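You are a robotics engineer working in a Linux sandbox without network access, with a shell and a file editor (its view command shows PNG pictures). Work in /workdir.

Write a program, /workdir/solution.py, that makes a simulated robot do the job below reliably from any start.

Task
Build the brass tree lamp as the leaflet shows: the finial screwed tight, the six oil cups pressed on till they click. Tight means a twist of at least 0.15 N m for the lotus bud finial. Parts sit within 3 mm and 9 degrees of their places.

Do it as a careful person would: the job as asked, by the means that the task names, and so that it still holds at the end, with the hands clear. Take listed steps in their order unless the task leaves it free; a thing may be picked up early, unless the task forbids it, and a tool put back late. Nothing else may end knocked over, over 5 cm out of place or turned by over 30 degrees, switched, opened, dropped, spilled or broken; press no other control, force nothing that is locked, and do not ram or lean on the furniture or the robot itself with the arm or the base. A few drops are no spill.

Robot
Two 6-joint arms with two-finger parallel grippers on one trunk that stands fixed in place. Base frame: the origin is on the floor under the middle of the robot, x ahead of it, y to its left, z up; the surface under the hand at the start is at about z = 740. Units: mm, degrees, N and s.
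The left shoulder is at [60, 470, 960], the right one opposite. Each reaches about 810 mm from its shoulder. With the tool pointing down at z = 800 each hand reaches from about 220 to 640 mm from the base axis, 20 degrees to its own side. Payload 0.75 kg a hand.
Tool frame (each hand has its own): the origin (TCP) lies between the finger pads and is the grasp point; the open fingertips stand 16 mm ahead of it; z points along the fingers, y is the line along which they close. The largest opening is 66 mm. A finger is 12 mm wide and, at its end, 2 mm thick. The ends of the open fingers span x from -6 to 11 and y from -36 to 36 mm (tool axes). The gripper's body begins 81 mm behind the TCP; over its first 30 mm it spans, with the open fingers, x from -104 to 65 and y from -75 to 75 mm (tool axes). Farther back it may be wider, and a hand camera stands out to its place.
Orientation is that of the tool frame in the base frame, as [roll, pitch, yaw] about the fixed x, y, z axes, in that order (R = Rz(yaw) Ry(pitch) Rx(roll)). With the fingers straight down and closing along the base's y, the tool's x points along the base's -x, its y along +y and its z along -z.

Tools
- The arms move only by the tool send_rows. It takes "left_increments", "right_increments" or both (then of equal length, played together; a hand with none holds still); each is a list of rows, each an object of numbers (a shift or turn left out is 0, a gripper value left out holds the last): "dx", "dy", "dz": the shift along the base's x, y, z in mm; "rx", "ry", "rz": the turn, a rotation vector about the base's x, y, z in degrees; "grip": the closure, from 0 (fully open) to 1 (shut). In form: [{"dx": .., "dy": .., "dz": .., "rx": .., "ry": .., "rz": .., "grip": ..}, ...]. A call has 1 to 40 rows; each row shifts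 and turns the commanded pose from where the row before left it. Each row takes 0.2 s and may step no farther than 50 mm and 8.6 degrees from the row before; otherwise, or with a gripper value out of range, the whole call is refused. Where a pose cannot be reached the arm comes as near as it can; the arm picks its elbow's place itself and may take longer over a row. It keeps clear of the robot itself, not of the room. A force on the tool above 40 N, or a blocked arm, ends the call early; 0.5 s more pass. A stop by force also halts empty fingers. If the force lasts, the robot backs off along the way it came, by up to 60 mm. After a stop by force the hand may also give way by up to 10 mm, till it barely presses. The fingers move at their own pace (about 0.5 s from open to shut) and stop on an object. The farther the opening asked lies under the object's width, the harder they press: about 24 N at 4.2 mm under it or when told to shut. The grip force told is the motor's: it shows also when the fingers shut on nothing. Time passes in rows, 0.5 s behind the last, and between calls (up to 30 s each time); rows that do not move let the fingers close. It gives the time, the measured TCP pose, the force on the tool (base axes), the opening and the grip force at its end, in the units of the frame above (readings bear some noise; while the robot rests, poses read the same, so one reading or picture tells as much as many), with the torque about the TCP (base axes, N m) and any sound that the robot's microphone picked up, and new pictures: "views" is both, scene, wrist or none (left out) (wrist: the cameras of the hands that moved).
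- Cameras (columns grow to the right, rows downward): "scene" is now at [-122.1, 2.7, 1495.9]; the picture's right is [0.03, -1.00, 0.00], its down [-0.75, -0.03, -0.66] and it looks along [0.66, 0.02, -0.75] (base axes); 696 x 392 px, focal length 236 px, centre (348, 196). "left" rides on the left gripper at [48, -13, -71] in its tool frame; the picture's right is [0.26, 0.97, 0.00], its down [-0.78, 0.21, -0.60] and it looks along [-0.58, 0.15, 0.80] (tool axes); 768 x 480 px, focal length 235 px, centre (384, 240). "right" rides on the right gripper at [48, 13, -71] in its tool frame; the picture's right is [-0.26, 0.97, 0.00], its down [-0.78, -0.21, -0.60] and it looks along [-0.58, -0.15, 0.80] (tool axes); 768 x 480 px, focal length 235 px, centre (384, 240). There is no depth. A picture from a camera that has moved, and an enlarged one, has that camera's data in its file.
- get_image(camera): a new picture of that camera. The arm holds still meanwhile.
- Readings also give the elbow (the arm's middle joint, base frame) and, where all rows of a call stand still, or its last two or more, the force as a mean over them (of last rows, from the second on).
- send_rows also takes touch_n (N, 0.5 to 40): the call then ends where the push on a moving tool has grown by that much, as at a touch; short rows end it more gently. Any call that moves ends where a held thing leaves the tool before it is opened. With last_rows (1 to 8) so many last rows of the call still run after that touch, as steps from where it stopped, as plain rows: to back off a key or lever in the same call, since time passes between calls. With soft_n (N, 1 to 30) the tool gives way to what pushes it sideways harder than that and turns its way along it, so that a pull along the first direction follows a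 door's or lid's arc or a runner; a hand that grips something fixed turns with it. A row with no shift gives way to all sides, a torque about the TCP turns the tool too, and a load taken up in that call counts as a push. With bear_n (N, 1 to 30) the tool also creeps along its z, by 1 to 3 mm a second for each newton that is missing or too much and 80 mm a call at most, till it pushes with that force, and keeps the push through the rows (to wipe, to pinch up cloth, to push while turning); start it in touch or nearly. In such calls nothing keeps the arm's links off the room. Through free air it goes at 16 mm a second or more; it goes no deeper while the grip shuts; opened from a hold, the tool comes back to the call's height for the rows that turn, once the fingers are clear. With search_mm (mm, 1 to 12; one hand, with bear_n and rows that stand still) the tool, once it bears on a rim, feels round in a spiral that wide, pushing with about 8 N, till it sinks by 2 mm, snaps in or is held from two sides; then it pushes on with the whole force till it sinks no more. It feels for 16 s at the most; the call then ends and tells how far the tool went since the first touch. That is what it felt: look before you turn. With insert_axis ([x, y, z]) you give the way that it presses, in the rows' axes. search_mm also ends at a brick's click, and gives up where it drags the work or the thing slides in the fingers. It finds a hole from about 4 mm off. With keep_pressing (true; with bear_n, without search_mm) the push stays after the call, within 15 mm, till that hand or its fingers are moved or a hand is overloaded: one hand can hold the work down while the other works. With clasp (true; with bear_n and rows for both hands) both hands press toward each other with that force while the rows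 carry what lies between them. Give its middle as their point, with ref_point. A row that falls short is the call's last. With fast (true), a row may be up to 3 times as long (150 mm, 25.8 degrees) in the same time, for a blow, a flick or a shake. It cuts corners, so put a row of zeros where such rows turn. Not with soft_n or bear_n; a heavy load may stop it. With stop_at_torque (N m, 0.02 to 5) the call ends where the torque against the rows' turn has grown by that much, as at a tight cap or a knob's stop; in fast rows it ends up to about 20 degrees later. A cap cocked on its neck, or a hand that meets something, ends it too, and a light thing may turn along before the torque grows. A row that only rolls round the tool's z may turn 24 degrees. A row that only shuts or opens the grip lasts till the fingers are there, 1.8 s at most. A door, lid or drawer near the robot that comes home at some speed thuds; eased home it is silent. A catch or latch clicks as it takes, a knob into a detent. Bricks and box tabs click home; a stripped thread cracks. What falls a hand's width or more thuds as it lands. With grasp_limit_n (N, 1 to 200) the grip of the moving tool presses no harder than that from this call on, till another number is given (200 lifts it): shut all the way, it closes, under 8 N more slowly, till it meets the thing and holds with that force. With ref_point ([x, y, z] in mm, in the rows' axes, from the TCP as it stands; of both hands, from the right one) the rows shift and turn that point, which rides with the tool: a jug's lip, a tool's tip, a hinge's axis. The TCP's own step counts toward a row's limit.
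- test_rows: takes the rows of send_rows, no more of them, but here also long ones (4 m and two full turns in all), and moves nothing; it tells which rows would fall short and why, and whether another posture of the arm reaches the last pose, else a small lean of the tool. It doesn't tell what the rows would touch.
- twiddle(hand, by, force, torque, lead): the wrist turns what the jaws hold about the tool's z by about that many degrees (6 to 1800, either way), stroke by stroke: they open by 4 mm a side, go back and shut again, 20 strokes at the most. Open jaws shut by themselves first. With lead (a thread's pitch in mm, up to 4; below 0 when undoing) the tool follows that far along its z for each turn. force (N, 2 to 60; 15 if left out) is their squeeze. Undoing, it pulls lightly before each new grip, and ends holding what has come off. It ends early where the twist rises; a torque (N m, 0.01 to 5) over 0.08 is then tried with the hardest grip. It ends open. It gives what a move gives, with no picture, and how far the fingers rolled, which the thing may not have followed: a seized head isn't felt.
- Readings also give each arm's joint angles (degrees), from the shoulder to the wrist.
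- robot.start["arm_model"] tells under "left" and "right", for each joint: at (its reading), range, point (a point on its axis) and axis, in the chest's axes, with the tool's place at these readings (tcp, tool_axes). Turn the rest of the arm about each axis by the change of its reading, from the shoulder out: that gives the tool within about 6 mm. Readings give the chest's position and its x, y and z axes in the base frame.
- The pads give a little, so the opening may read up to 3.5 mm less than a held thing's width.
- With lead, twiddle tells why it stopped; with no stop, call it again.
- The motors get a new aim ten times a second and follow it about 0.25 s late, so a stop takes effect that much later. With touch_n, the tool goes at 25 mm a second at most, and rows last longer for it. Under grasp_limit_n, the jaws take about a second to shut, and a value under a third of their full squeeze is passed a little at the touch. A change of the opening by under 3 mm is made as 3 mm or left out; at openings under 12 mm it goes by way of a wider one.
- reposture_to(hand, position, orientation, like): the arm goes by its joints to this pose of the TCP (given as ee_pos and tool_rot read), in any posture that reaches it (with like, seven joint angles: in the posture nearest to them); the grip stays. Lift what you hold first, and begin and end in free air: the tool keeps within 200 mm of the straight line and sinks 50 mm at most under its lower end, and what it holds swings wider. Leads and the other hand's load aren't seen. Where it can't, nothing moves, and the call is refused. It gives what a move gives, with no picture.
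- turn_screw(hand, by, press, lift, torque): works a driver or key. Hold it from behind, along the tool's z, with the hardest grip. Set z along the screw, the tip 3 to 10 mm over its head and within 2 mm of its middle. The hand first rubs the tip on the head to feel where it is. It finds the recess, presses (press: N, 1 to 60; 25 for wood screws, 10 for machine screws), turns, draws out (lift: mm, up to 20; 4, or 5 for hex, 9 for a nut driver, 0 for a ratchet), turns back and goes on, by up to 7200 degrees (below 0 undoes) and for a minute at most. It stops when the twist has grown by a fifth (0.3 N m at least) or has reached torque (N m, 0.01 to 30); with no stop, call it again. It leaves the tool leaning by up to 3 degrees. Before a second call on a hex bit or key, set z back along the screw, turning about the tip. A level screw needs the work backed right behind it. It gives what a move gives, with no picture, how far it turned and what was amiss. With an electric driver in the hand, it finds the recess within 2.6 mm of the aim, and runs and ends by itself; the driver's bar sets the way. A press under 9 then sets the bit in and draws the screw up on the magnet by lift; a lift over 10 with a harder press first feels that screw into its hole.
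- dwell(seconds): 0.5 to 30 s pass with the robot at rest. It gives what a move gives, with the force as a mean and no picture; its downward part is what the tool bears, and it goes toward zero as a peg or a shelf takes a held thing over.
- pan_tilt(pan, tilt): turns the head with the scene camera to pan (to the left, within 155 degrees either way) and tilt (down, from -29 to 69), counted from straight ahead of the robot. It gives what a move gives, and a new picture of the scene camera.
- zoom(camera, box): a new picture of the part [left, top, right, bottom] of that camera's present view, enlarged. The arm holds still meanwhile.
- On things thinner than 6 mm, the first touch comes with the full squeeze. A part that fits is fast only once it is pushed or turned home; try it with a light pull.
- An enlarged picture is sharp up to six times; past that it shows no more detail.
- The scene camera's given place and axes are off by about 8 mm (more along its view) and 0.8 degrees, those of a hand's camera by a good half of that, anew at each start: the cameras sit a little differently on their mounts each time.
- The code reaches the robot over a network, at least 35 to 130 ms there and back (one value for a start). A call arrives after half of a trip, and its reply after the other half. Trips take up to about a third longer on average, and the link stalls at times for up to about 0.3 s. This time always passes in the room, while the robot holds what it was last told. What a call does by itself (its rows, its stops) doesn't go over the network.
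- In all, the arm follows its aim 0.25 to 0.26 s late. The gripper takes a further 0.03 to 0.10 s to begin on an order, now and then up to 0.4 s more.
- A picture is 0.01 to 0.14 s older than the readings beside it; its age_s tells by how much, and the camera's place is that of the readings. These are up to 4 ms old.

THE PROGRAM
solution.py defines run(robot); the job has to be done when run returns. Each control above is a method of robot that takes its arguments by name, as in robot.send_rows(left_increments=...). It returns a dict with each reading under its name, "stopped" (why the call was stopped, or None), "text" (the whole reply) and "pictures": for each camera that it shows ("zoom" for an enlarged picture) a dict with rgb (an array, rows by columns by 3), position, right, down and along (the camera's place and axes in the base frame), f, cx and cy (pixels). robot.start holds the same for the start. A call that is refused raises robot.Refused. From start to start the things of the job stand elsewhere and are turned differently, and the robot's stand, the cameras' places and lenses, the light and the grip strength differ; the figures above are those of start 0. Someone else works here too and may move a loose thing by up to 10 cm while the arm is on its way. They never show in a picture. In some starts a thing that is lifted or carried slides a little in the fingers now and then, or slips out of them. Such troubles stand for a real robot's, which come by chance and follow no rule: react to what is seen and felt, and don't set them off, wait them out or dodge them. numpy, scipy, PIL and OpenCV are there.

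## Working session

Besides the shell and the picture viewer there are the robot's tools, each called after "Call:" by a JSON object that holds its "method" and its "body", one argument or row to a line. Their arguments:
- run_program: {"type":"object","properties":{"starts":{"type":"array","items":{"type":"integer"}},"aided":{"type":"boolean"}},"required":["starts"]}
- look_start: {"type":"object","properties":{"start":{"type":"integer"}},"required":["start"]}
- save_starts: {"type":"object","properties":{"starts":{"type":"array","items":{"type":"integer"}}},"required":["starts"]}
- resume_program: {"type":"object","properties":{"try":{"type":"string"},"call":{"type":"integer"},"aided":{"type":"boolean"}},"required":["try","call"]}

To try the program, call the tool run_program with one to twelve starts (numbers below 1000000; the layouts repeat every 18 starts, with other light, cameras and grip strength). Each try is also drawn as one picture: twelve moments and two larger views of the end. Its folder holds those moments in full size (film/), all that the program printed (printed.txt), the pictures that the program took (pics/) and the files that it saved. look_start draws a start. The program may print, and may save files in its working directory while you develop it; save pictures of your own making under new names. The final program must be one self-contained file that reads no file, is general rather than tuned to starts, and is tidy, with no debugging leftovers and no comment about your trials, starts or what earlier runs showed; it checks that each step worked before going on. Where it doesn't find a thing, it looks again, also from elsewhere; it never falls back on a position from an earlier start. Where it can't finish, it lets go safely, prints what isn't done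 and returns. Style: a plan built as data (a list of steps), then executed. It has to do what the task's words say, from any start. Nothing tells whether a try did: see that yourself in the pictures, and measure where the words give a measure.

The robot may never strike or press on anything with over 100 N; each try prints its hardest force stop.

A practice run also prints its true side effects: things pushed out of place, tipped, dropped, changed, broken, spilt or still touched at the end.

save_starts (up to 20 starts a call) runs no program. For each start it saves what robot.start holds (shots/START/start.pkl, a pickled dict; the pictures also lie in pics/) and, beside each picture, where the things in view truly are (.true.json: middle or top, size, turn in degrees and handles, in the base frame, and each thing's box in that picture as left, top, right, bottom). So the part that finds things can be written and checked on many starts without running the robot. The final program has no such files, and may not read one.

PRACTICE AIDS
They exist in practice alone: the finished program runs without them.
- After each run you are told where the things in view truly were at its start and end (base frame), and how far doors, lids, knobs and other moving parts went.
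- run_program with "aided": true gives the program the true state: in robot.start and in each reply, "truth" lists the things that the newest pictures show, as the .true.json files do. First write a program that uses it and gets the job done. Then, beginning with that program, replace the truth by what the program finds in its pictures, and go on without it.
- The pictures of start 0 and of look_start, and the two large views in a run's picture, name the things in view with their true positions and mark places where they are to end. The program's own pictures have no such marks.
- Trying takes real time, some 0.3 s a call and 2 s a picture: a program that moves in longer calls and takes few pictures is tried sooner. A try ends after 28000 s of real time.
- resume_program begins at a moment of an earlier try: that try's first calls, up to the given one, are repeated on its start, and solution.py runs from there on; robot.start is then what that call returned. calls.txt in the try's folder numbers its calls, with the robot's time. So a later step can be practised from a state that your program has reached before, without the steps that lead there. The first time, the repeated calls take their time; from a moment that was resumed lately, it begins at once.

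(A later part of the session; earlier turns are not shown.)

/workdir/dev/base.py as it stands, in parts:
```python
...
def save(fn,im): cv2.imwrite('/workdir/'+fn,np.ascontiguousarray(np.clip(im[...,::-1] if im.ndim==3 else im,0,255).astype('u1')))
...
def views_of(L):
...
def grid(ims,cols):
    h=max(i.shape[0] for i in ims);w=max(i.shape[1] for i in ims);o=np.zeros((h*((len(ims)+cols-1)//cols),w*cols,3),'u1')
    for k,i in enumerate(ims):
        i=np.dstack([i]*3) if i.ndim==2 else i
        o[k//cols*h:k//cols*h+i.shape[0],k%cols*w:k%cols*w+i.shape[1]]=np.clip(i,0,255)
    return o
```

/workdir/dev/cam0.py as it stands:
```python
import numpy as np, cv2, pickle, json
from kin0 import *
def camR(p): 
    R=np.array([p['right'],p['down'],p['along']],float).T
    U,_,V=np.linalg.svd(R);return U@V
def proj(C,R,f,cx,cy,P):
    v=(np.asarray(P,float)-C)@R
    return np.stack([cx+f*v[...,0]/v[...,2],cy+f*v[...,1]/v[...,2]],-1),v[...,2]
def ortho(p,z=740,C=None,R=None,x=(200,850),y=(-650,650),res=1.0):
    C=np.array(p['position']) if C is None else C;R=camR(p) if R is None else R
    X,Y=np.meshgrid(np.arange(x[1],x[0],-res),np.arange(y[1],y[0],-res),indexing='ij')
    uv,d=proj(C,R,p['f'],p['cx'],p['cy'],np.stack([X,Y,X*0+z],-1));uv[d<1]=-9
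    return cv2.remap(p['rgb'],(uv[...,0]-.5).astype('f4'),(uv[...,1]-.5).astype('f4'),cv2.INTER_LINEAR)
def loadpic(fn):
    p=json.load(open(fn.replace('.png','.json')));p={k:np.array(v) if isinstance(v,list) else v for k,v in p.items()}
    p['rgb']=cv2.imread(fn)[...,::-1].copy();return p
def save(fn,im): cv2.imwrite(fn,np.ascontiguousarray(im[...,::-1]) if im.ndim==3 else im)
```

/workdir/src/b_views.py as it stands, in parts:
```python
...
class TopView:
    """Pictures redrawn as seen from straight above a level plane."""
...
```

View /workdir/m.png

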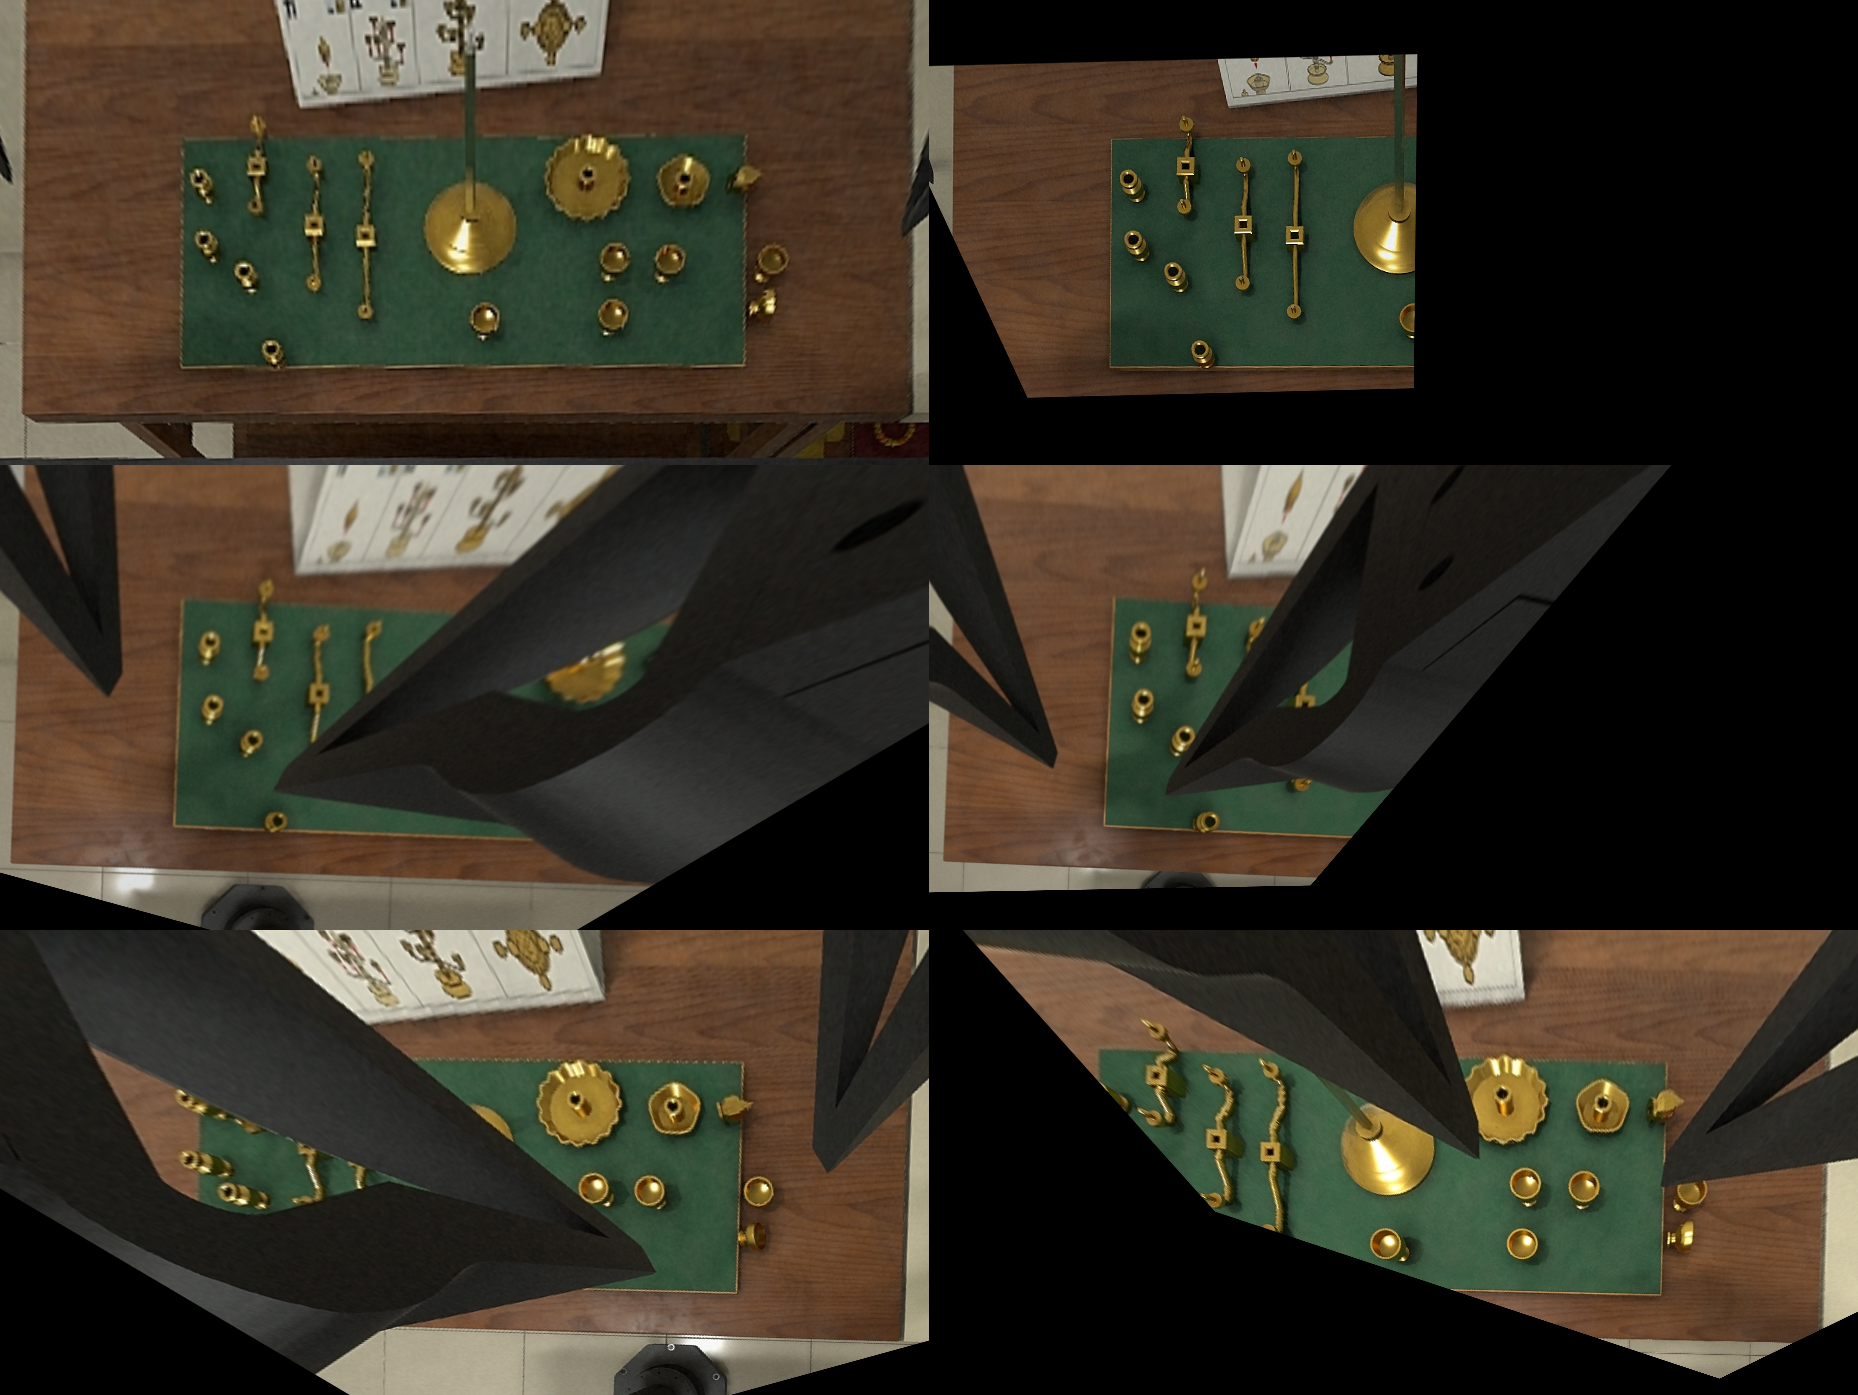

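```bash
cd /workdir && ls && ls runs && ls runs/007_start16 runs/007_start16/pics && cat dev/proxy.py && cat dev/base.py
```

```text
dev
m.png
m2.png
mont.py
pics
runs
shots
solution.py
src
start0
002_start5
003_start5
004_start5
005_start1
005_start5
006_start1
006_start2
006_start3
006_start5
007_start10
007_start16
007_start3
007_start5
runs/007_start16:
calls.txt
film
film.png
log.pkl
pics
printed.txt
solution.py

runs/007_start16/pics:
000_left.json
000_left.png
000_right.json
000_right.png
000_scene.json
000_scene.png
002_scene.json
002_scene.png
003_zoom.json
003_zoom.png
004_zoom.json
004_zoom.png
005_zoom.json
005_zoom.png
006_zoom.json
006_zoom.png
007_zoom.json
007_zoom.png
008_zoom.json
008_zoom.png
009_left.json
009_left.png
009_right.json
009_right.png
010_left.json
010_left.png
010_right.json
010_right.png
012_left.json
012_left.png
012_right.json
012_right.png
013_left.json
013_left.png
013_right.json
013_right.png
015_left.json
015_left.png
015_right.json
015_right.png
016_left.json
016_left.png
016_right.json
016_right.png
018_left.json
018_left.png
018_right.json
018_right.png
019_left.json
019_left.png
019_right.json
019_right.png
021_left.json
021_left.png
021_right.json
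021_right.png
022_left.json
022_left.png
022_right.json
022_right.png
024_left.json
024_left.png
024_right.json
024_right.png
import pickle, time, cv2, numpy as np, traceback
class Proxy:
    """records every call; pictures stay in pics/ (numbered as the harness does)"""
    def __init__(s,robot):
        s._r=robot;s.start=robot.start;s.Refused=robot.Refused;s._f=open('log.pkl','wb');s._n=0;s._pic=0;s._rec('start',{},robot.start,0)
    def _rec(s,name,kw,r,dt):
        r=dict(r);pics=r.get('pictures') or {}
        r['pictures']={c:{k:(v if k!='rgb' else '%03d_%s.png'%(s._pic,c)) for k,v in p.items()} for c,p in pics.items()}
        if pics: s._pic+=1
        pickle.dump(dict(n=s._n,name=name,kw=kw,r=r,dt=dt),s._f);s._f.flush()
    def note(s,name,**kw): pickle.dump(dict(n=s._n,name=name,note=kw),s._f);s._f.flush()
    def __getattr__(s,name):
        fn=getattr(s._r,name)
        def call(**kw):
            t=time.time();r=fn(**kw);s._n+=1;s._rec(name,kw,r,time.time()-t);return r
        return call
def load(run,rgb=True):
    import glob
    d=glob.glob(f'/workdir/runs/{run}*')[0];L=[]
    with open(d+'/log.pkl','rb') as f:
        while True:
            try: L.append(pickle.load(f))
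            except EOFError: break
    for e in L:
        for p in e.get('r',{}).get('pictures',{}).values():
            p['file']=d+'/pics/%03d'%e['n']+p['rgb'][3:]
            if rgb: p['rgb']=cv2.imread(p['file'])[...,::-1].copy()
    return L
import sys,glob,pickle,json,time
sys.path.insert(0,'/workdir/dev')
for _f in sorted(glob.glob('/workdir/src/*.py')): exec(compile(open(_f).read(),_f,'exec'))
from proxy import load
np.set_printoptions(precision=2,suppress=True,linewidth=200)
def save(fn,im): cv2.imwrite('/workdir/'+fn,np.ascontiguousarray(np.clip(im[...,::-1] if im.ndim==3 else im,0,255).astype('u1')))
def rd(r,h): return pose(r[h+'_ee_pos'],Rotation.from_euler('xyz',r[h+'_tool_rot'],degrees=True).as_matrix())
def truth(start):
    T={}
    for c in ['scene','left','right']:
        for t in json.load(open(f'/workdir/shots/{start%18}/pics/000_{c}.true.json'))['things']: T[(t['name'],tuple(t['centre']))]=t
    return list(T.values())
def views_of(L):
    ch={h:Chain(h,L[0]['r']) for h in HANDS};V=[];last=None
    for e in L:
        if 'r' not in e: continue
        if 'left_ee_pos' in e['r']: last=e['r']
        for c,p in e['r']['pictures'].items():
            cam=e['kw']['camera'] if c=='zoom' else c
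            q=None if cam=='scene' else ch[cam].nearest(rd(last,cam),np.delete(last[cam+'_joint angles'],2)*ch[cam].signs)
            v=View(cam,p,q);v.zoom=c=='zoom';v.n=e['n'];v.file=p['file'];v.reading=last;V.append(v)
    return ch,V
def grid(ims,cols):
    h=max(i.shape[0] for i in ims);w=max(i.shape[1] for i in ims);o=np.zeros((h*((len(ims)+cols-1)//cols),w*cols,3),'u1')
    for k,i in enumerate(ims):
        i=np.dstack([i]*3) if i.ndim==2 else i
        o[k//cols*h:k//cols*h+i.shape[0],k%cols*w:k%cols*w+i.shape[1]]=np.clip(i,0,255)
    return o
```

```bash
cd /workdir && cat src/a_core.py src/b_views.py dev/exp1.py
```

```text
import cv2
import numpy as np
from scipy.optimize import least_squares
from scipy.spatial.transform import Rotation

HANDS = ("left", "right")
SIDE = {"left": 1, "right": -1}
X, Y, Z = np.eye(3)


class Trouble(Exception):
    """A step did not work out."""


# ---------------------------------------------------------------- poses
# A pose is a 4 x 4 matrix; lengths are in mm and angles in degrees.

def pose(position=(0, 0, 0), rotation=np.eye(3)):
    result = np.eye(4)
    result[:3, :3], result[:3, 3] = rotation, position
    return result


def inverse(frame):
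    return pose(-frame[:3, :3].T @ frame[:3, 3], frame[:3, :3].T)


def apply(frame, points):
    return np.asarray(points, float) @ frame[:3, :3].T + frame[:3, 3]


def shifted(frame, by):
    return pose(frame[:3, 3] + by, frame[:3, :3])


def turned(frame, rotation_vector, about):
    rotation = turn(rotation_vector)
    return pose(about + rotation @ (frame[:3, 3] - about), rotation @ frame[:3, :3])


def turn(rotation_vector):
    return cv2.Rodrigues(np.radians(np.asarray(rotation_vector, float)))[0]


def turn_between(start, end):
    """The rotation vector, in base axes, that takes one pose's axes to the other's."""
    return Rotation.from_matrix(end[:3, :3] @ start[:3, :3].T).as_rotvec(degrees=True)


def length(vector):
    return float(np.linalg.norm(vector))


def unit(vectors):
    return vectors / np.maximum(np.linalg.norm(vectors, axis=-1, keepdims=True), 1e-12)


def angle(first, second):
    return float(np.degrees(np.arccos(np.clip(unit(first) @ unit(second), -1, 1))))


def bearing(vector):
    return float(np.degrees(np.arctan2(vector[1], vector[0])))


def heading(azimuth):
    return turn(Z * azimuth)[:, 0]


def wrap(degrees, period=360):
    return (degrees + period / 2) % period - period / 2


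def between(start, end, count):
    """Poses on the straight way from start (left out) to end."""
    shift, rotation = end[:3, 3] - start[:3, 3], turn_between(start, end)
    return [pose(start[:3, 3] + shift * part, turn(rotation * part) @ start[:3, :3])
            for part in np.arange(1, count + 1) / count]


def tool_axes(azimuth, lean):
    """Fingers that lean from straight down toward the azimuth, with the hand camera beneath."""
    return turn(Z * azimuth) @ turn(-Y * lean) @ np.diag([-1.0, 1.0, -1.0])


# ---------------------------------------------------------------- kinematics

UPPER_ARM, FOREARM, HAND = np.array([60.0, 0.0, 300.0]), 300.0, 199.75
WRIST_TO_TOOL = np.array([[0, 0, 1.0], [0, 1, 0], [-1, 0, 0]])


class Chain:
    """Kinematics of one arm; every joint counts about the +z, +y or +x of its link."""

    def __init__(self, hand, start):
        model = start["arm_model"][hand]
        self.shoulder = np.add(start["chest position"], model["point"][1])
        self.signs = np.array([-1, 1, 1, -1, 1, -1.0]) if hand == "left" else np.ones(6)
        self.low, self.high = np.sort(np.delete(model["range"], 2, 0) * self.signs[:, None]).T

    def links(self, q):
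        """Elbow point, wrist point and tool pose."""
        base = turn(Z * q[0])
        elbow = self.shoulder + base @ turn(Y * q[1]) @ UPPER_ARM
        forearm = base @ turn(Y * (q[1] + q[2] - 90))
        wrist = elbow + forearm[:, 0] * FOREARM
        flange = forearm @ turn(X * q[3]) @ turn(Y * q[4]) @ turn(X * q[5])
        return elbow, wrist, pose(wrist + flange[:, 0] * HAND, flange @ WRIST_TO_TOOL)

    def forward(self, q):
        return self.links(q)[2]

    def solutions(self, tool):
        """The two elbow-up postures for a tool pose, or none when it is out of reach."""
        flange = tool[:3, :3] @ WRIST_TO_TOOL.T
        wrist = tool[:3, 3] - flange[:, 0] * HAND - self.shoulder
        out, span, upper = np.hypot(*wrist[:2]), length(wrist), length(UPPER_ARM)
        cosine = (upper ** 2 + span ** 2 - FOREARM ** 2) / (2 * upper * span)
        if abs(cosine) > 1:
            return []
        rise = np.arctan2(wrist[2], out) + np.arccos(cosine)
        droop = -np.degrees(np.arctan2(wrist[2] - upper * np.sin(rise), out - upper * np.cos(rise)))
        shoulder = 90 - np.degrees(rise + np.arctan2(UPPER_ARM[0], UPPER_ARM[2]))
        arm = [bearing(wrist), shoulder, droop + 90 - shoulder]
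        rest = (turn(Z * arm[0]) @ turn(Y * droop)).T @ flange
        roll, twist = bearing([-rest[2, 0], rest[1, 0]]), bearing([rest[0, 2], rest[0, 1]])
        bend = angle(rest[:, 0], X)
        return [np.array(arm + [roll, bend, twist]),
                np.array(arm + [wrap(roll + 180), -bend, wrap(twist + 180)])]

    def nearest(self, tool, q):
        return min(self.solutions(tool), key=lambda other: np.abs(other - q).sum(), default=None)


# ---------------------------------------------------------------- pictures

TABLE, MAT = 740.0, 749.0
TABLE_AREA = np.array([[200.0, -660.0], [800.0, 660.0]])


class View:
    """A picture with the camera's pose as read (given) and as calibrated (frame)."""

    def __init__(self, camera, picture, q=None):
        self.camera, self.q = camera, q
        self.rgb = np.ascontiguousarray(picture["rgb"])
        self.size = np.array(self.rgb.shape[1::-1])
        self.focal, self.centre = picture["f"], np.array([picture["cx"], picture["cy"]])
        axes = np.column_stack([picture["right"], picture["down"], picture["along"]])
        self.given = self.frame = pose(picture["position"], Rotation.from_matrix(axes).as_matrix())

    @property
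    def eye(self):
        return self.frame[:3, 3]

    def depth(self, points):
        return (points - self.eye) @ self.frame[:3, 2]

    def project(self, points):
        local = (points - self.eye) @ self.frame[:3, :3]
        return local[..., :2] / np.maximum(local[..., 2:], 1.0) * self.focal + self.centre

    def rays(self, pixels):
        flat = (pixels - self.centre) / self.focal
        return flat @ self.frame[:3, :2].T + self.frame[:3, 2]

    def hit(self, pixels, height):
        """Where the rays through these pixels meet a level plane."""
        rays = self.rays(pixels)
        return self.eye + rays * ((height - self.eye[2]) / rays[..., 2])[..., None]

    def inside(self, pixels, margin=0):
        return np.all((pixels >= margin) & (pixels <= self.size - margin), axis=-1)

    def sample(self, image, pixels):
        spots = (pixels - 0.5).astype(np.float32)
        return cv2.remap(image, spots[..., 0], spots[..., 1], cv2.INTER_LINEAR)


class TopView:
    """Pictures redrawn as seen from straight above a level plane."""

    def __init__(self, views, height, step):
        self.height, self.step = height, step
        rows, columns = np.indices(((TABLE_AREA[1] - TABLE_AREA[0]) / step).astype(int))
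        self.points = self.point(np.dstack([rows, columns]))
        total, weight = np.zeros(rows.shape + (3,), np.float32), np.zeros(rows.shape, np.float32)
        for view in views:
            pixels = view.project(self.points)
            offset = self.points - view.eye
            grain = np.linalg.norm(offset, axis=-1) * view.depth(self.points) / -offset[..., 2]
            grain /= view.focal
            good = view.inside(pixels, 2) & (grain > 0) & (grain < 3 * step)
            if good.any():
                blur = max(0.3, 0.4 * step / np.median(grain[good]))
                colours = view.sample(cv2.GaussianBlur(view.rgb, (0, 0), blur), pixels)
                fade = good * np.minimum(pixels, view.size - pixels).min(axis=-1).astype(np.float32)
                total += colours * fade[..., None]
                weight += fade
        self.rgb = total / np.maximum(weight, 1e-6)[..., None]

    def point(self, cells):
        flat = TABLE_AREA[0] + cells * self.step
        return np.concatenate([flat, np.full_like(flat[..., :1], self.height)], axis=-1)


def shares(rgb):
    """Red, green and blue as shares of their sum, and that sum."""
    rgb = rgb.astype(np.float32) + 1
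    total = rgb.sum(axis=-1)
    return rgb[..., 0] / total, rgb[..., 1] / total, rgb[..., 2] / total, total
sys.path.insert(0,'/workdir/dev')
from proxy import Proxy
def rd(r,h): return pose(r[h+'_ee_pos'],Rotation.from_euler('xyz',r[h+'_tool_rot'],degrees=True).as_matrix())
def run(robot):
    robot=Proxy(robot);r=robot.start
    ch={h:Chain(h,r) for h in HANDS}
    aim={h:ch[h].nearest(rd(r,h),np.delete(r[h+'_joint angles'],2)*ch[h].signs) for h in HANDS}
    def go(x,y,z,az,lean,**kw):
        G={h:ch[h].solutions(pose([x,y*SIDE[h],z],tool_axes(az*SIDE[h],lean)))[0] for h in HANDS}
        for n in range(1,39):
            P={h:[ch[h].forward(aim[h]+(G[h]-aim[h])*t/n) for t in range(n+1)] for h in HANDS}
            R={h:[np.r_[(b-a)[:3,3],turn_between(a,b)] for a,b in zip(P[h],P[h][1:])] for h in HANDS}
            if all(length(v[:3])<45 and length(v[3:])<8.4 for h in HANDS for v in R[h]): break
        aim.update(G)
        r=robot.send_rows(**{h+'_increments':[dict(zip(('dx','dy','dz','rx','ry','rz'),map(float,v))) for v in R[h]]+[{'dx':0}]*2 for h in HANDS},**kw)
        print(n,min(p[2,3] for p in P['left']).round(),r['stopped'],[(ch[h].nearest(rd(r,h),G[h])-G[h]).round(1) for h in HANDS],[k for k in r if 'reach' in k]);return r
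    go(280,480,1080,0,0)
    r=robot.pan_tilt(pan=0,tilt=50);p=r['pictures']['scene']
    for x in (650,370):
        for y in (430,0,-430):
            v=np.array([x,y,750])-p['position'];d=v@p['along'];u=p['cx']+p['f']*(v@p['right'])/d;w=p['cy']+p['f']*(v@p['down'])/d
            hw=348*p['f']/(1.3*d);hh=hw*392/696
            robot.zoom(camera='scene',box=[float(u-hw),float(w-hh),float(u+hw),float(w+hh)])
    for P in [(240,450,900,50,-20),(460,400,870,20,55),(540,190,1040,45,45),(430,170,1050,30,-20),(400,180,1030,-50,10),(380,400,1030,-50,10),(540,440,870,-120,-20),(570,380,870,-100,55),(590,350,870,-45,55),(380,360,900,-20,10),(290,470,900,-60,45)]:
        go(*P,views='wrist')
    go(280,480,1080,0,0)
```

```bash
cd /workdir && cat runs/007_start16/calls.txt | cut -c1-150; cat runs/007_start16/pics/012_left.json; cat runs/007_start16/printed.txt | head -20
```

```text
1 3.4 s send_rows
2 4.5 s pan_tilt
3 4.6 s zoom
4 4.7 s zoom
5 4.8 s zoom
6 4.9 s zoom
7 5.0 s zoom
8 5.0 s zoom
9 7.6 s send_rows
10 11.9 s send_rows
11 15.4 s send_rows
12 18.3 s send_rows
13 21.5 s send_rows
14 23.7 s send_rows
15 26.8 s send_rows
16 29.8 s send_rows
17 32.4 s send_rows
18 35.2 s send_rows
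19 38.4 s send_rows
20 42.4 s send_rows
{"position": [487.0, 123.1, 1057.8], "right": [-0.8021, 0.5706, -0.1764], "down": [-0.0555, 0.223, 0.9732], "along": [0.5946, 0.7904, -0.1473], "f": 235.1, "cx": 384.0, "cy": 240.0, "age_s": 0.043}12 996.0 None [array([ 0.6,  1.5, -2.1, -0.8,  0.9,  0.4]), array([-0.6,  0.6, -0.9,  0.5,  1. , -0.4])] []
8 900.0 None [array([-0.2, -2.3, -1. ,  0.2,  1.8, -0.6]), array([-0.3, -1.7, -0.2, -0.2,  1. , -0.2])] []
16 870.0 None [array([ 0.1, -1.7,  1. ,  0.2, -0.2,  0.5]), array([-0.6, -1. ,  1. , -1. , -0.3,  0. ])] []
12 870.0 None [array([-0.3, -0.9,  1.5,  0.7, -0.6,  0.3]), array([-0.1, -1.3,  3.4, -0.4, -2. ,  0.7])] []
9 1016.0 None [array([-0.2,  1.5, -0.2,  0.6, -0.2, -0.6]), array([ 0.1,  1.5,  0.3, -0.6, -0.7,  0.3])] []
11 1030.0 None [array([ 0.7,  1.8, -1.3, -1.4,  1.4,  0.5]), array([-0.5,  1.6, -0.3,  1. ,  0.7, -0.5])] []
6 1030.0 None [array([ 0.8,  1.6, -1.5, -1.2,  2.2,  0.8]), array([-0.6,  1.3, -0.9,  0.8,  1.7, -0.6])] []
10 870.0 None [array([ 0.3,  0.2, -1.5, -1.5,  3.4,  1.3]), array([-0.5,  0.2, -0.5,  1.4,  2.2, -1.4])] []
10 833.0 None [array([-0.2,  0.5, -1.4,  0.4,  2.1, -2. ]), array([ 0. ,  0.8, -1.1, -0.6,  1.8,  1.4])] []
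8 870.0 None [array([ 0.6,  1.9, -0.6,  1.6,  1.9, -1.4]), array([-0.6,  2.1, -0.5, -1.2,  1.6,  0.8])] []
9 870.0 None [array([ 0.6,  0.7, -0.6, -1.6,  0.7,  1.7]), array([-0.5,  0.4, -0.2,  1.2,  0.7, -1.6])] []
11 882.0 None [array([ 0.2,  0.2, -1.5,  1.6,  2.8, -2.2]), array([-0.7,  0.6, -1.2, -1.6,  2.1,  1.3])] []
14 900.0 None [array([ 1. ,  1.1, -1.1, -1.1,  0.9,  1.1]), array([-1.2,  0.7, -0.1,  0.9,  0.6, -1.2])] []
```

```bash
cd /workdir && df -h . | tail -1 && cat > dev/proxy.py <<'E'
import pickle, time, cv2, os, numpy as np
class Proxy:
    """records every call and its pictures (own/NNN_cam.png)"""
    def __init__(s,robot):
        s._r=robot;s.start=robot.start;s.Refused=robot.Refused;s._f=open('log.pkl','wb');s._n=0;os.makedirs('own',exist_ok=True);s._rec('start',{},robot.start,0)
    def _rec(s,name,kw,r,dt):
        r=dict(r);pics=r.get('pictures') or {};r['pictures']={}
        for c,p in pics.items():
            fn='own/%04d_%s.png'%(s._n,c);cv2.imwrite(fn,np.ascontiguousarray(p['rgb'][...,::-1]),[cv2.IMWRITE_PNG_COMPRESSION,1]);r['pictures'][c]=dict(p,rgb=fn)
        pickle.dump(dict(n=s._n,name=name,kw=kw,r=r,dt=dt),s._f);s._f.flush()
    def note(s,name,**kw): pickle.dump(dict(n=s._n,name=name,note=kw),s._f);s._f.flush()
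    def __getattr__(s,name):
        fn=getattr(s._r,name)
        def call(**kw):
            t=time.time();r=fn(**kw);s._n+=1;s._rec(name,kw,r,time.time()-t);return r
        return call
def load(run,rgb=True):
    import glob
    d=sorted(glob.glob(f'/workdir/runs/{run}')+glob.glob(f'/workdir/runs/{run}_*'))[0];L=[]
    with open(d+'/log.pkl','rb') as f:
        while True:
            try: L.append(pickle.load(f))
            except (EOFError,pickle.UnpicklingError): break
    nums=iter(sorted({f[:3] for f in os.listdir(d+'/pics')})) if os.path.isdir(d+'/pics') else None
    for e in L:
        pics=e.get('r',{}).get('pictures',{})
        if pics and not os.path.isdir(d+'/own'): k=next(nums)
        for p in pics.values():
            p['file']=d+'/'+p['rgb'] if p['rgb'].startswith('own') else d+'/pics/'+k+p['rgb'][3:]
            if rgb: p['rgb']=cv2.imread(p['file'])[...,::-1].copy()
    return L
E
cat > dev/t1.py <<'E'
from base import *
ims=[]
for run in ['007_start5','007_start16']:
    L=load(run);ch,V=views_of(L)
    S=[v for v in V if v.camera=='scene' and v.zoom]
    t=TopView(S,MAT,2.0);ims.append(t.rgb[::-1,::-1])
    H=[v for v in V if v.camera=='left' and v.n>0]
    ims.append(grid([cv2.resize(v.rgb,(220,138),interpolation=cv2.INTER_AREA) for v in H],3)[:,:660])
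save('m.png',np.hstack([np.vstack(ims[:2]),np.vstack(ims[2:])]))
E
cd dev && python3 t1.py
```

```text
/dev/vda        252G  1.8G   80G   3% /
```

View /workdir/m.png

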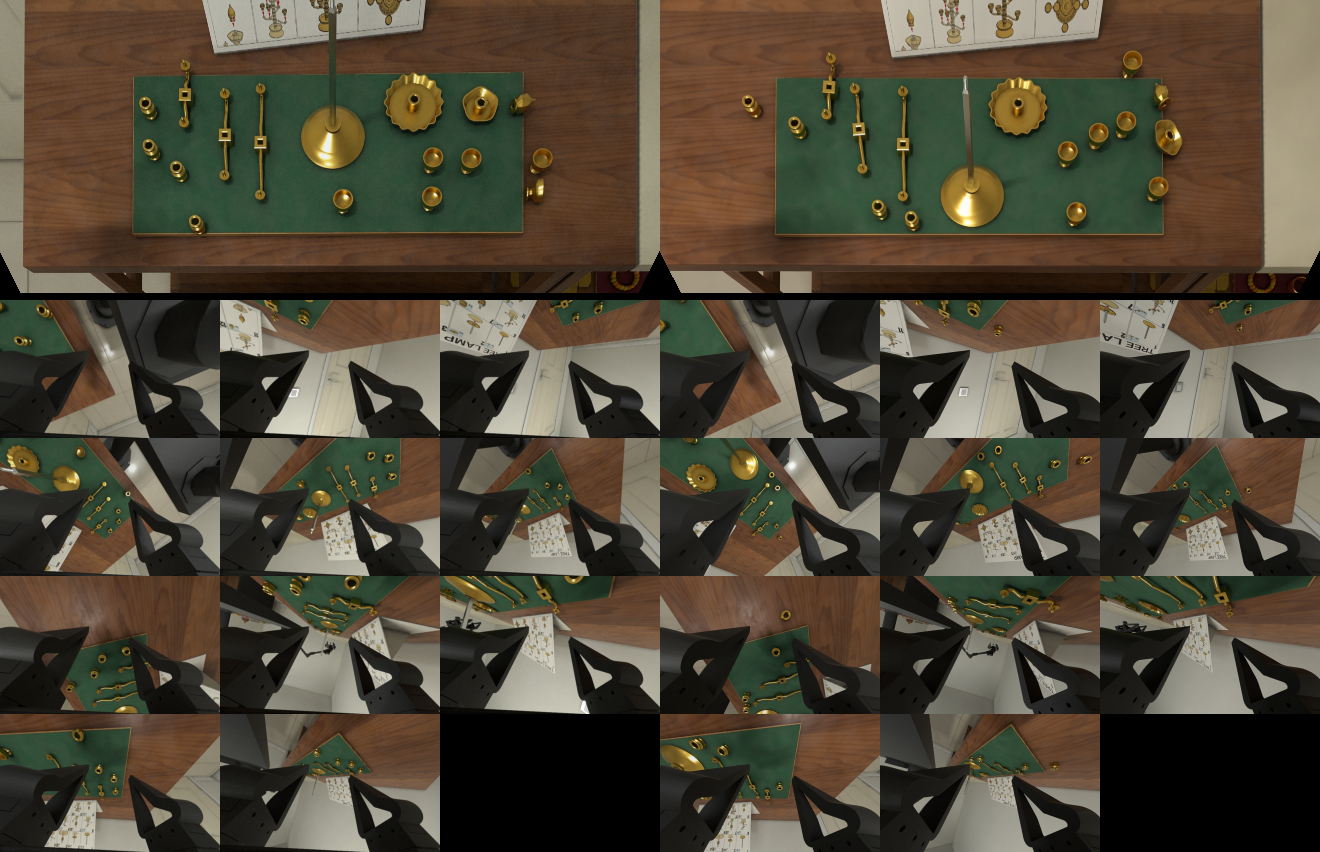

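```bash
cd /workdir && cat dev/fit0.py | head -60; cat dev/calposes.py | head -70; python3 - <<'E'
import pickle
for s in range(18):
    r=pickle.load(open(f'/workdir/shots/{s}/start.pkl','rb'));print(s,r['chest position'],r['chest axes'][0],r['arm_model']['left']['point'][1],r['left_ee_pos'],r['right_ee_pos'])
E
```

```text
from cam0 import *
import sys
np.set_printoptions(precision=2,suppress=True,linewidth=200)
def grav(h,q):
    p,R,O,A=fk(h,q,True);e=O[2];w=O[3]
    ms=[(1,.8,(SH[h]+e)/2+(e-SH[h])*.2),(2,.32,e+(w-e)*.35),(3,.41,e+(w-e)*.83),(4,.12,w+R[:,2]*45),(5,.25,w+R[:,2]*60),(5,.6,p+R@[-24,0,-95])]
    return np.array([sum(np.cross((c-O[j])/1000,[0,0,-9.81*m])@A[j] for k,m,c in ms if k>=j) for j in range(6)])
for run in sys.argv[1:]:
    V,P,x,S=pickle.load(open(f'{run}_ba.pkl','rb'));n=len(V)
    cols={};prev={}
    def add(name,i,dp,dw): cols.setdefault(name,np.zeros((n,6)))[i]+=np.r_[dp,dw]
    for i,v in enumerate(V):
        h=v['h'];q=ik(h,*pose(v['read'],h),joints(v['read'],h));p,R,O,A=fk(h,q,True);C=v['C'];g=grav(h,q)
        qc=ik(h,*v['cmd'],q);dq=np.tanh((q-prev.get(h,q))/2);prev[h]=q
        v['q']=q;v['J']=np.array([np.r_[np.cross(A[j],C-O[j])*np.pi/180,A[j]] for j in range(6)]).T
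        for j in range(6):
            d=v['J'][:,j]
            for nm,f in dict(off=1,grav=g[j],sg=np.tanh(g[j]/.05),dir=dq[j],gain=(q[j]-[30,0,110,0,55,0][j])/60,sin=np.sin(rad(q[j])),cos=np.cos(rad(q[j])),sin2=np.sin(rad(2*q[j])),cos2=np.cos(rad(2*q[j]))).items():
                add((nm,h,j),i,d[:3]*f,d[3:]*f)
        for k in range(3):
            e=np.eye(3)[k]
            add(('mp',h,k),i,R[:,k],[0,0,0]);add(('mr',h,k),i,[0,0,0],R[:,k])
            add(('bp',h,k),i,e,[0,0,0]);add(('br',h,k),i,np.cross(e,C-SH[h])*np.pi/180,e)
            add(('gp','',k),i,e,[0,0,0]);add(('gr','',k),i,np.cross(e,C)*np.pi/180,e)
            add(('len',h,k),i,[O[2]-O[1],O[3]-O[2],R[:,2]*200][k]/300,[0,0,0])
        add(('gs','',0),i,(C-[400,0,900])/100,[0,0,0])
    base=['gp','gr','gs','mp','mr','off']
    for extra in [[],['grav'],['sg'],['dir'],['gain'],['sin','cos'],['grav','sg'],['grav','dir'],['grav','gain'],['grav','sin','cos'],['grav','len','bp','br'],['grav','sg','dir'],['grav','sin','cos','sg','dir'],['grav','sin','cos','sin2','cos2','sg','dir','len','bp','br']]:
        names=[k for k in cols if k[0] in base+extra];B=np.array([cols[k].ravel() for k in names]).T
        sig=np.array([dict(gp=2,gr=.2,gs=.3,mp=5,mr=.6,len=3,bp=3,br=.5).get(k[0],3) for k in names])
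        c=np.linalg.solve(B.T@S@B+np.diag(1/sig**2),B.T@S@x.ravel());r=(x.ravel()-B@c)
        good=[i for i,v in enumerate(V) if v["cnt"]>100];G=np.array([cols[k].ravel() for k in cols if k[0] in ('gp','gr','gs')]).T.reshape(-1,6,7)[good].reshape(-1,7);rr=r.reshape(-1,6)[good].ravel();W=np.tile([1,1,1,5,5,5],len(good));rr=(rr-G@np.linalg.lstsq(G*W[:,None],rr*W)[0]).reshape(-1,6)
        print(run,extra,len(names),'chi2',round(r@S@r),'rms',np.sqrt((rr**2).mean(0)))
        if extra in ([],['grav'],['grav','sg','dir'],['grav','sin','cos','sg','dir']):
            for nm in ['mp','mr','off']+extra: print('   ',nm,*[np.array([c[i] for i,k in enumerate(names) if k[0]==nm and k[1]==h]) for h in SH])
import sys,pickle;exec(open('/workdir/src/a_core.py').read())
np.set_printoptions(precision=1,suppress=True,linewidth=200)
st=pickle.load(open('/workdir/shots/5/start.pkl','rb'));ch=Chain('left',st)
mount=pose([48,-13,-71],np.array([[.26,.97,0],[-.78,.21,-.6],[-.58,.15,.8]]).T)
mount[:3,:3]=Rotation.from_matrix(mount[:3,:3]).as_matrix();rng=np.random.default_rng(0)
G=np.array([[x,y,740] for x in range(260,800,40) for y in range(-560,600,40)],float)
def cam(q,x): return ch.forward(q+x[:6])@mount@pose(x[6:9],turn(x[9:]))
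def info(q):
    c=cam(q,np.zeros(12));v=apply(inverse(c),G);uv=v[:,:2]/v[:,2:]*235+[384,240];d=np.linalg.norm(v,axis=1)
    ok=(v[:,2]>0)&(uv[:,0]>0)&(uv[:,0]<768)&(uv[:,1]>0)&((uv[:,1]<170)|((uv[:,1]<400)&(abs(uv[:,0]-360)<80)))&(d*d/c[2,3]*0+d*d/(c[2,3]-740)/235<3)&((G[:,0]<680)|(abs(G[:,1])>200))
    if ok.sum()<25: return None
    def hit(x):
        c=cam(q,x);r=v[ok]@c[:3,:3].T;return (c[:3,3]+r*((740-c[2,3])/r[:,2:]))[:,:2].ravel()
    J=np.array([(hit(e*1e-3)-hit(e*0))/1e-3 for e in np.eye(12)]).T
    H=J.T@J/.5**2
    D=np.array([np.r_[(cam(q,e*1e-3)-c)[:3,3],turn_between(c,cam(q,e*1e-3))]/1e-3 for e in np.eye(12)]).T
    Hc=np.linalg.pinv(D).T@H@np.linalg.pinv(D);Hc=np.linalg.inv(np.linalg.inv(Hc)+np.diag([.15]*3+[.03]*3)**2)
    return D.T@Hc@D
C=[]
while len(C)<2500:
    p=np.array([rng.integers(24,60)*10,rng.integers(10,50)*10,rng.integers(86,108)*10]);az,lean,roll=rng.integers(-24,12)*5,rng.integers(-4,12)*5,0
    T=pose(p,tool_axes(az,lean));low=apply(T,[[x,y,z] for x in(-104,65) for y in (-75,75) for z in(-81,-111)]+[[0,36,16],[0,-36,16]])
    if not(low[:,2].min()>1005 or (low[:,1].min()>280 and low[:,2].min()>830)): continue
    s=ch.solutions(T)
    if not s: continue
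    q=s[0]
    if not(22<q[4]<115 and 30<q[2]<150 and abs(q[3])<130 and abs(q[5])<150 and -40<q[1]<60): continue
    H=info(q)
    if H is not None: C.append(((*p,az,lean),q,H))
test=[]
while len(test)<60:
    T=pose([rng.uniform(300,600),rng.uniform(-100,450),rng.uniform(760,1000)],tool_axes(rng.uniform(-100,30),rng.uniform(30,55)));s=ch.solutions(T)
    if s: test.append(np.array([((cam(s[0],e*1e-3)@inverse(mount@pose(e[6:9]*1e-3,turn(e[9:]*1e-3))))-T)[:3,3]/1e-3 for e in np.eye(12)]).T)
M=sum(t.T@t for t in test)/60;P=np.diag(1/np.array([1,.5,.5,3,3,3,4,4,5,.4,.4,.4])**2)
for N in (8,10):
    S=list(rng.choice(len(C),N));Hs=np.array([c[2] for c in C])
    for it in range(3*N):
        k=it%N;H=P+sum(C[i][2] for j,i in enumerate(S) if j!=k);sc=np.einsum('nij,ji->n',np.linalg.inv(H+Hs),M);S[k]=sc.argmin()
    print(N,np.sqrt(sc.min()))
    for i in S: print([int(a) for a in C[i][0]],C[i][1])
0 [0.0, -0.0, 959.9] [1.0, 0.0004, 0.0] [60.0, 470.0, 0.0] [370.4, 194.4, 1027.4] [335.0, -114.2, 1037.3]
1 [-0.2, -0.0, 960.0] [1.0, 0.0, 0.0] [60.0, 470.0, 0.0] [264.1, 120.4, 1071.6] [328.4, -133.1, 1018.2]
2 [-0.1, 0.0, 959.8] [1.0, 0.0, 0.0] [60.0, 470.0, 0.0] [336.1, 110.2, 1040.7] [329.8, -128.5, 1051.3]
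3 [0.3, 0.1, 960.0] [1.0, 0.0, 0.0] [60.0, 470.0, 0.0] [319.4, 154.2, 1036.8] [314.7, -162.6, 1054.5]
4 [0.0, 0.2, 959.9] [1.0, 0.0, 0.0] [60.0, 470.0, 0.0] [266.8, 114.9, 1070.8] [270.5, -104.4, 1084.2]
5 [-0.2, -0.0, 960.0] [1.0, 0.0, 0.0] [60.0, 470.0, 0.0] [374.2, 187.2, 1004.1] [323.9, -143.2, 1014.6]
6 [-0.1, 0.0, 960.0] [1.0, 0.0, 0.0] [60.0, 470.0, 0.0] [284.2, 57.5, 1043.0] [419.8, -359.6, 1054.2]
7 [-0.0, 0.1, 960.1] [1.0, 0.0, 0.0] [60.0, 470.0, 0.0] [379.3, 175.1, 974.2] [340.5, -94.0, 973.4]
8 [0.2, -0.2, 960.0] [1.0, 0.0004, 0.0] [60.0, 470.0, 0.0] [347.7, 67.6, 1006.4] [311.2, -168.4, 1063.5]
9 [0.1, -0.1, 960.1] [1.0, 0.0, 0.0] [60.0, 470.0, 0.0] [353.9, 8.6, 972.0] [416.5, -366.8, 1054.9]
10 [-0.0, -0.1, 959.9] [1.0, 0.0, 0.0] [60.0, 470.0, 0.0] [272.8, 98.5, 1063.8] [418.8, -262.6, 1026.9]
11 [0.0, 0.1, 959.9] [1.0, 0.0, 0.0] [60.0, 470.0, 0.0] [395.0, 137.4, 973.0] [389.3, -280.0, 1063.7]
12 [0.1, -0.0, 959.8] [1.0, 0.0004, 0.0] [60.0, 470.0, 0.0] [347.3, 66.4, 1006.7] [349.3, -230.6, 1041.9]
13 [-0.0, 0.0, 959.9] [1.0, 0.0004, 0.0] [60.0, 470.0, 0.0] [354.0, 223.9, 1049.7] [278.6, -80.8, 1065.5]
14 [-0.1, -0.0, 960.0] [1.0, 0.0, 0.0] [60.0, 470.0, 0.0] [353.2, 25.7, 994.2] [370.9, -390.7, 1034.2]
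15 [0.0, 0.1, 959.9] [1.0, 0.0004, 0.0] [60.0, 470.0, 0.0] [333.7, 119.3, 997.1] [317.2, -156.2, 1059.2]
16 [-0.0, 0.1, 960.3] [1.0, 0.0, 0.0] [60.0, 470.0, 0.0] [337.8, 104.6, 996.3] [300.5, -188.0, 1081.1]
17 [0.2, -0.3, 960.0] [1.0, 0.0004, 0.0] [60.0, 470.0, 0.0] [284.4, 55.7, 1058.8] [311.9, -168.6, 1054.3]
```

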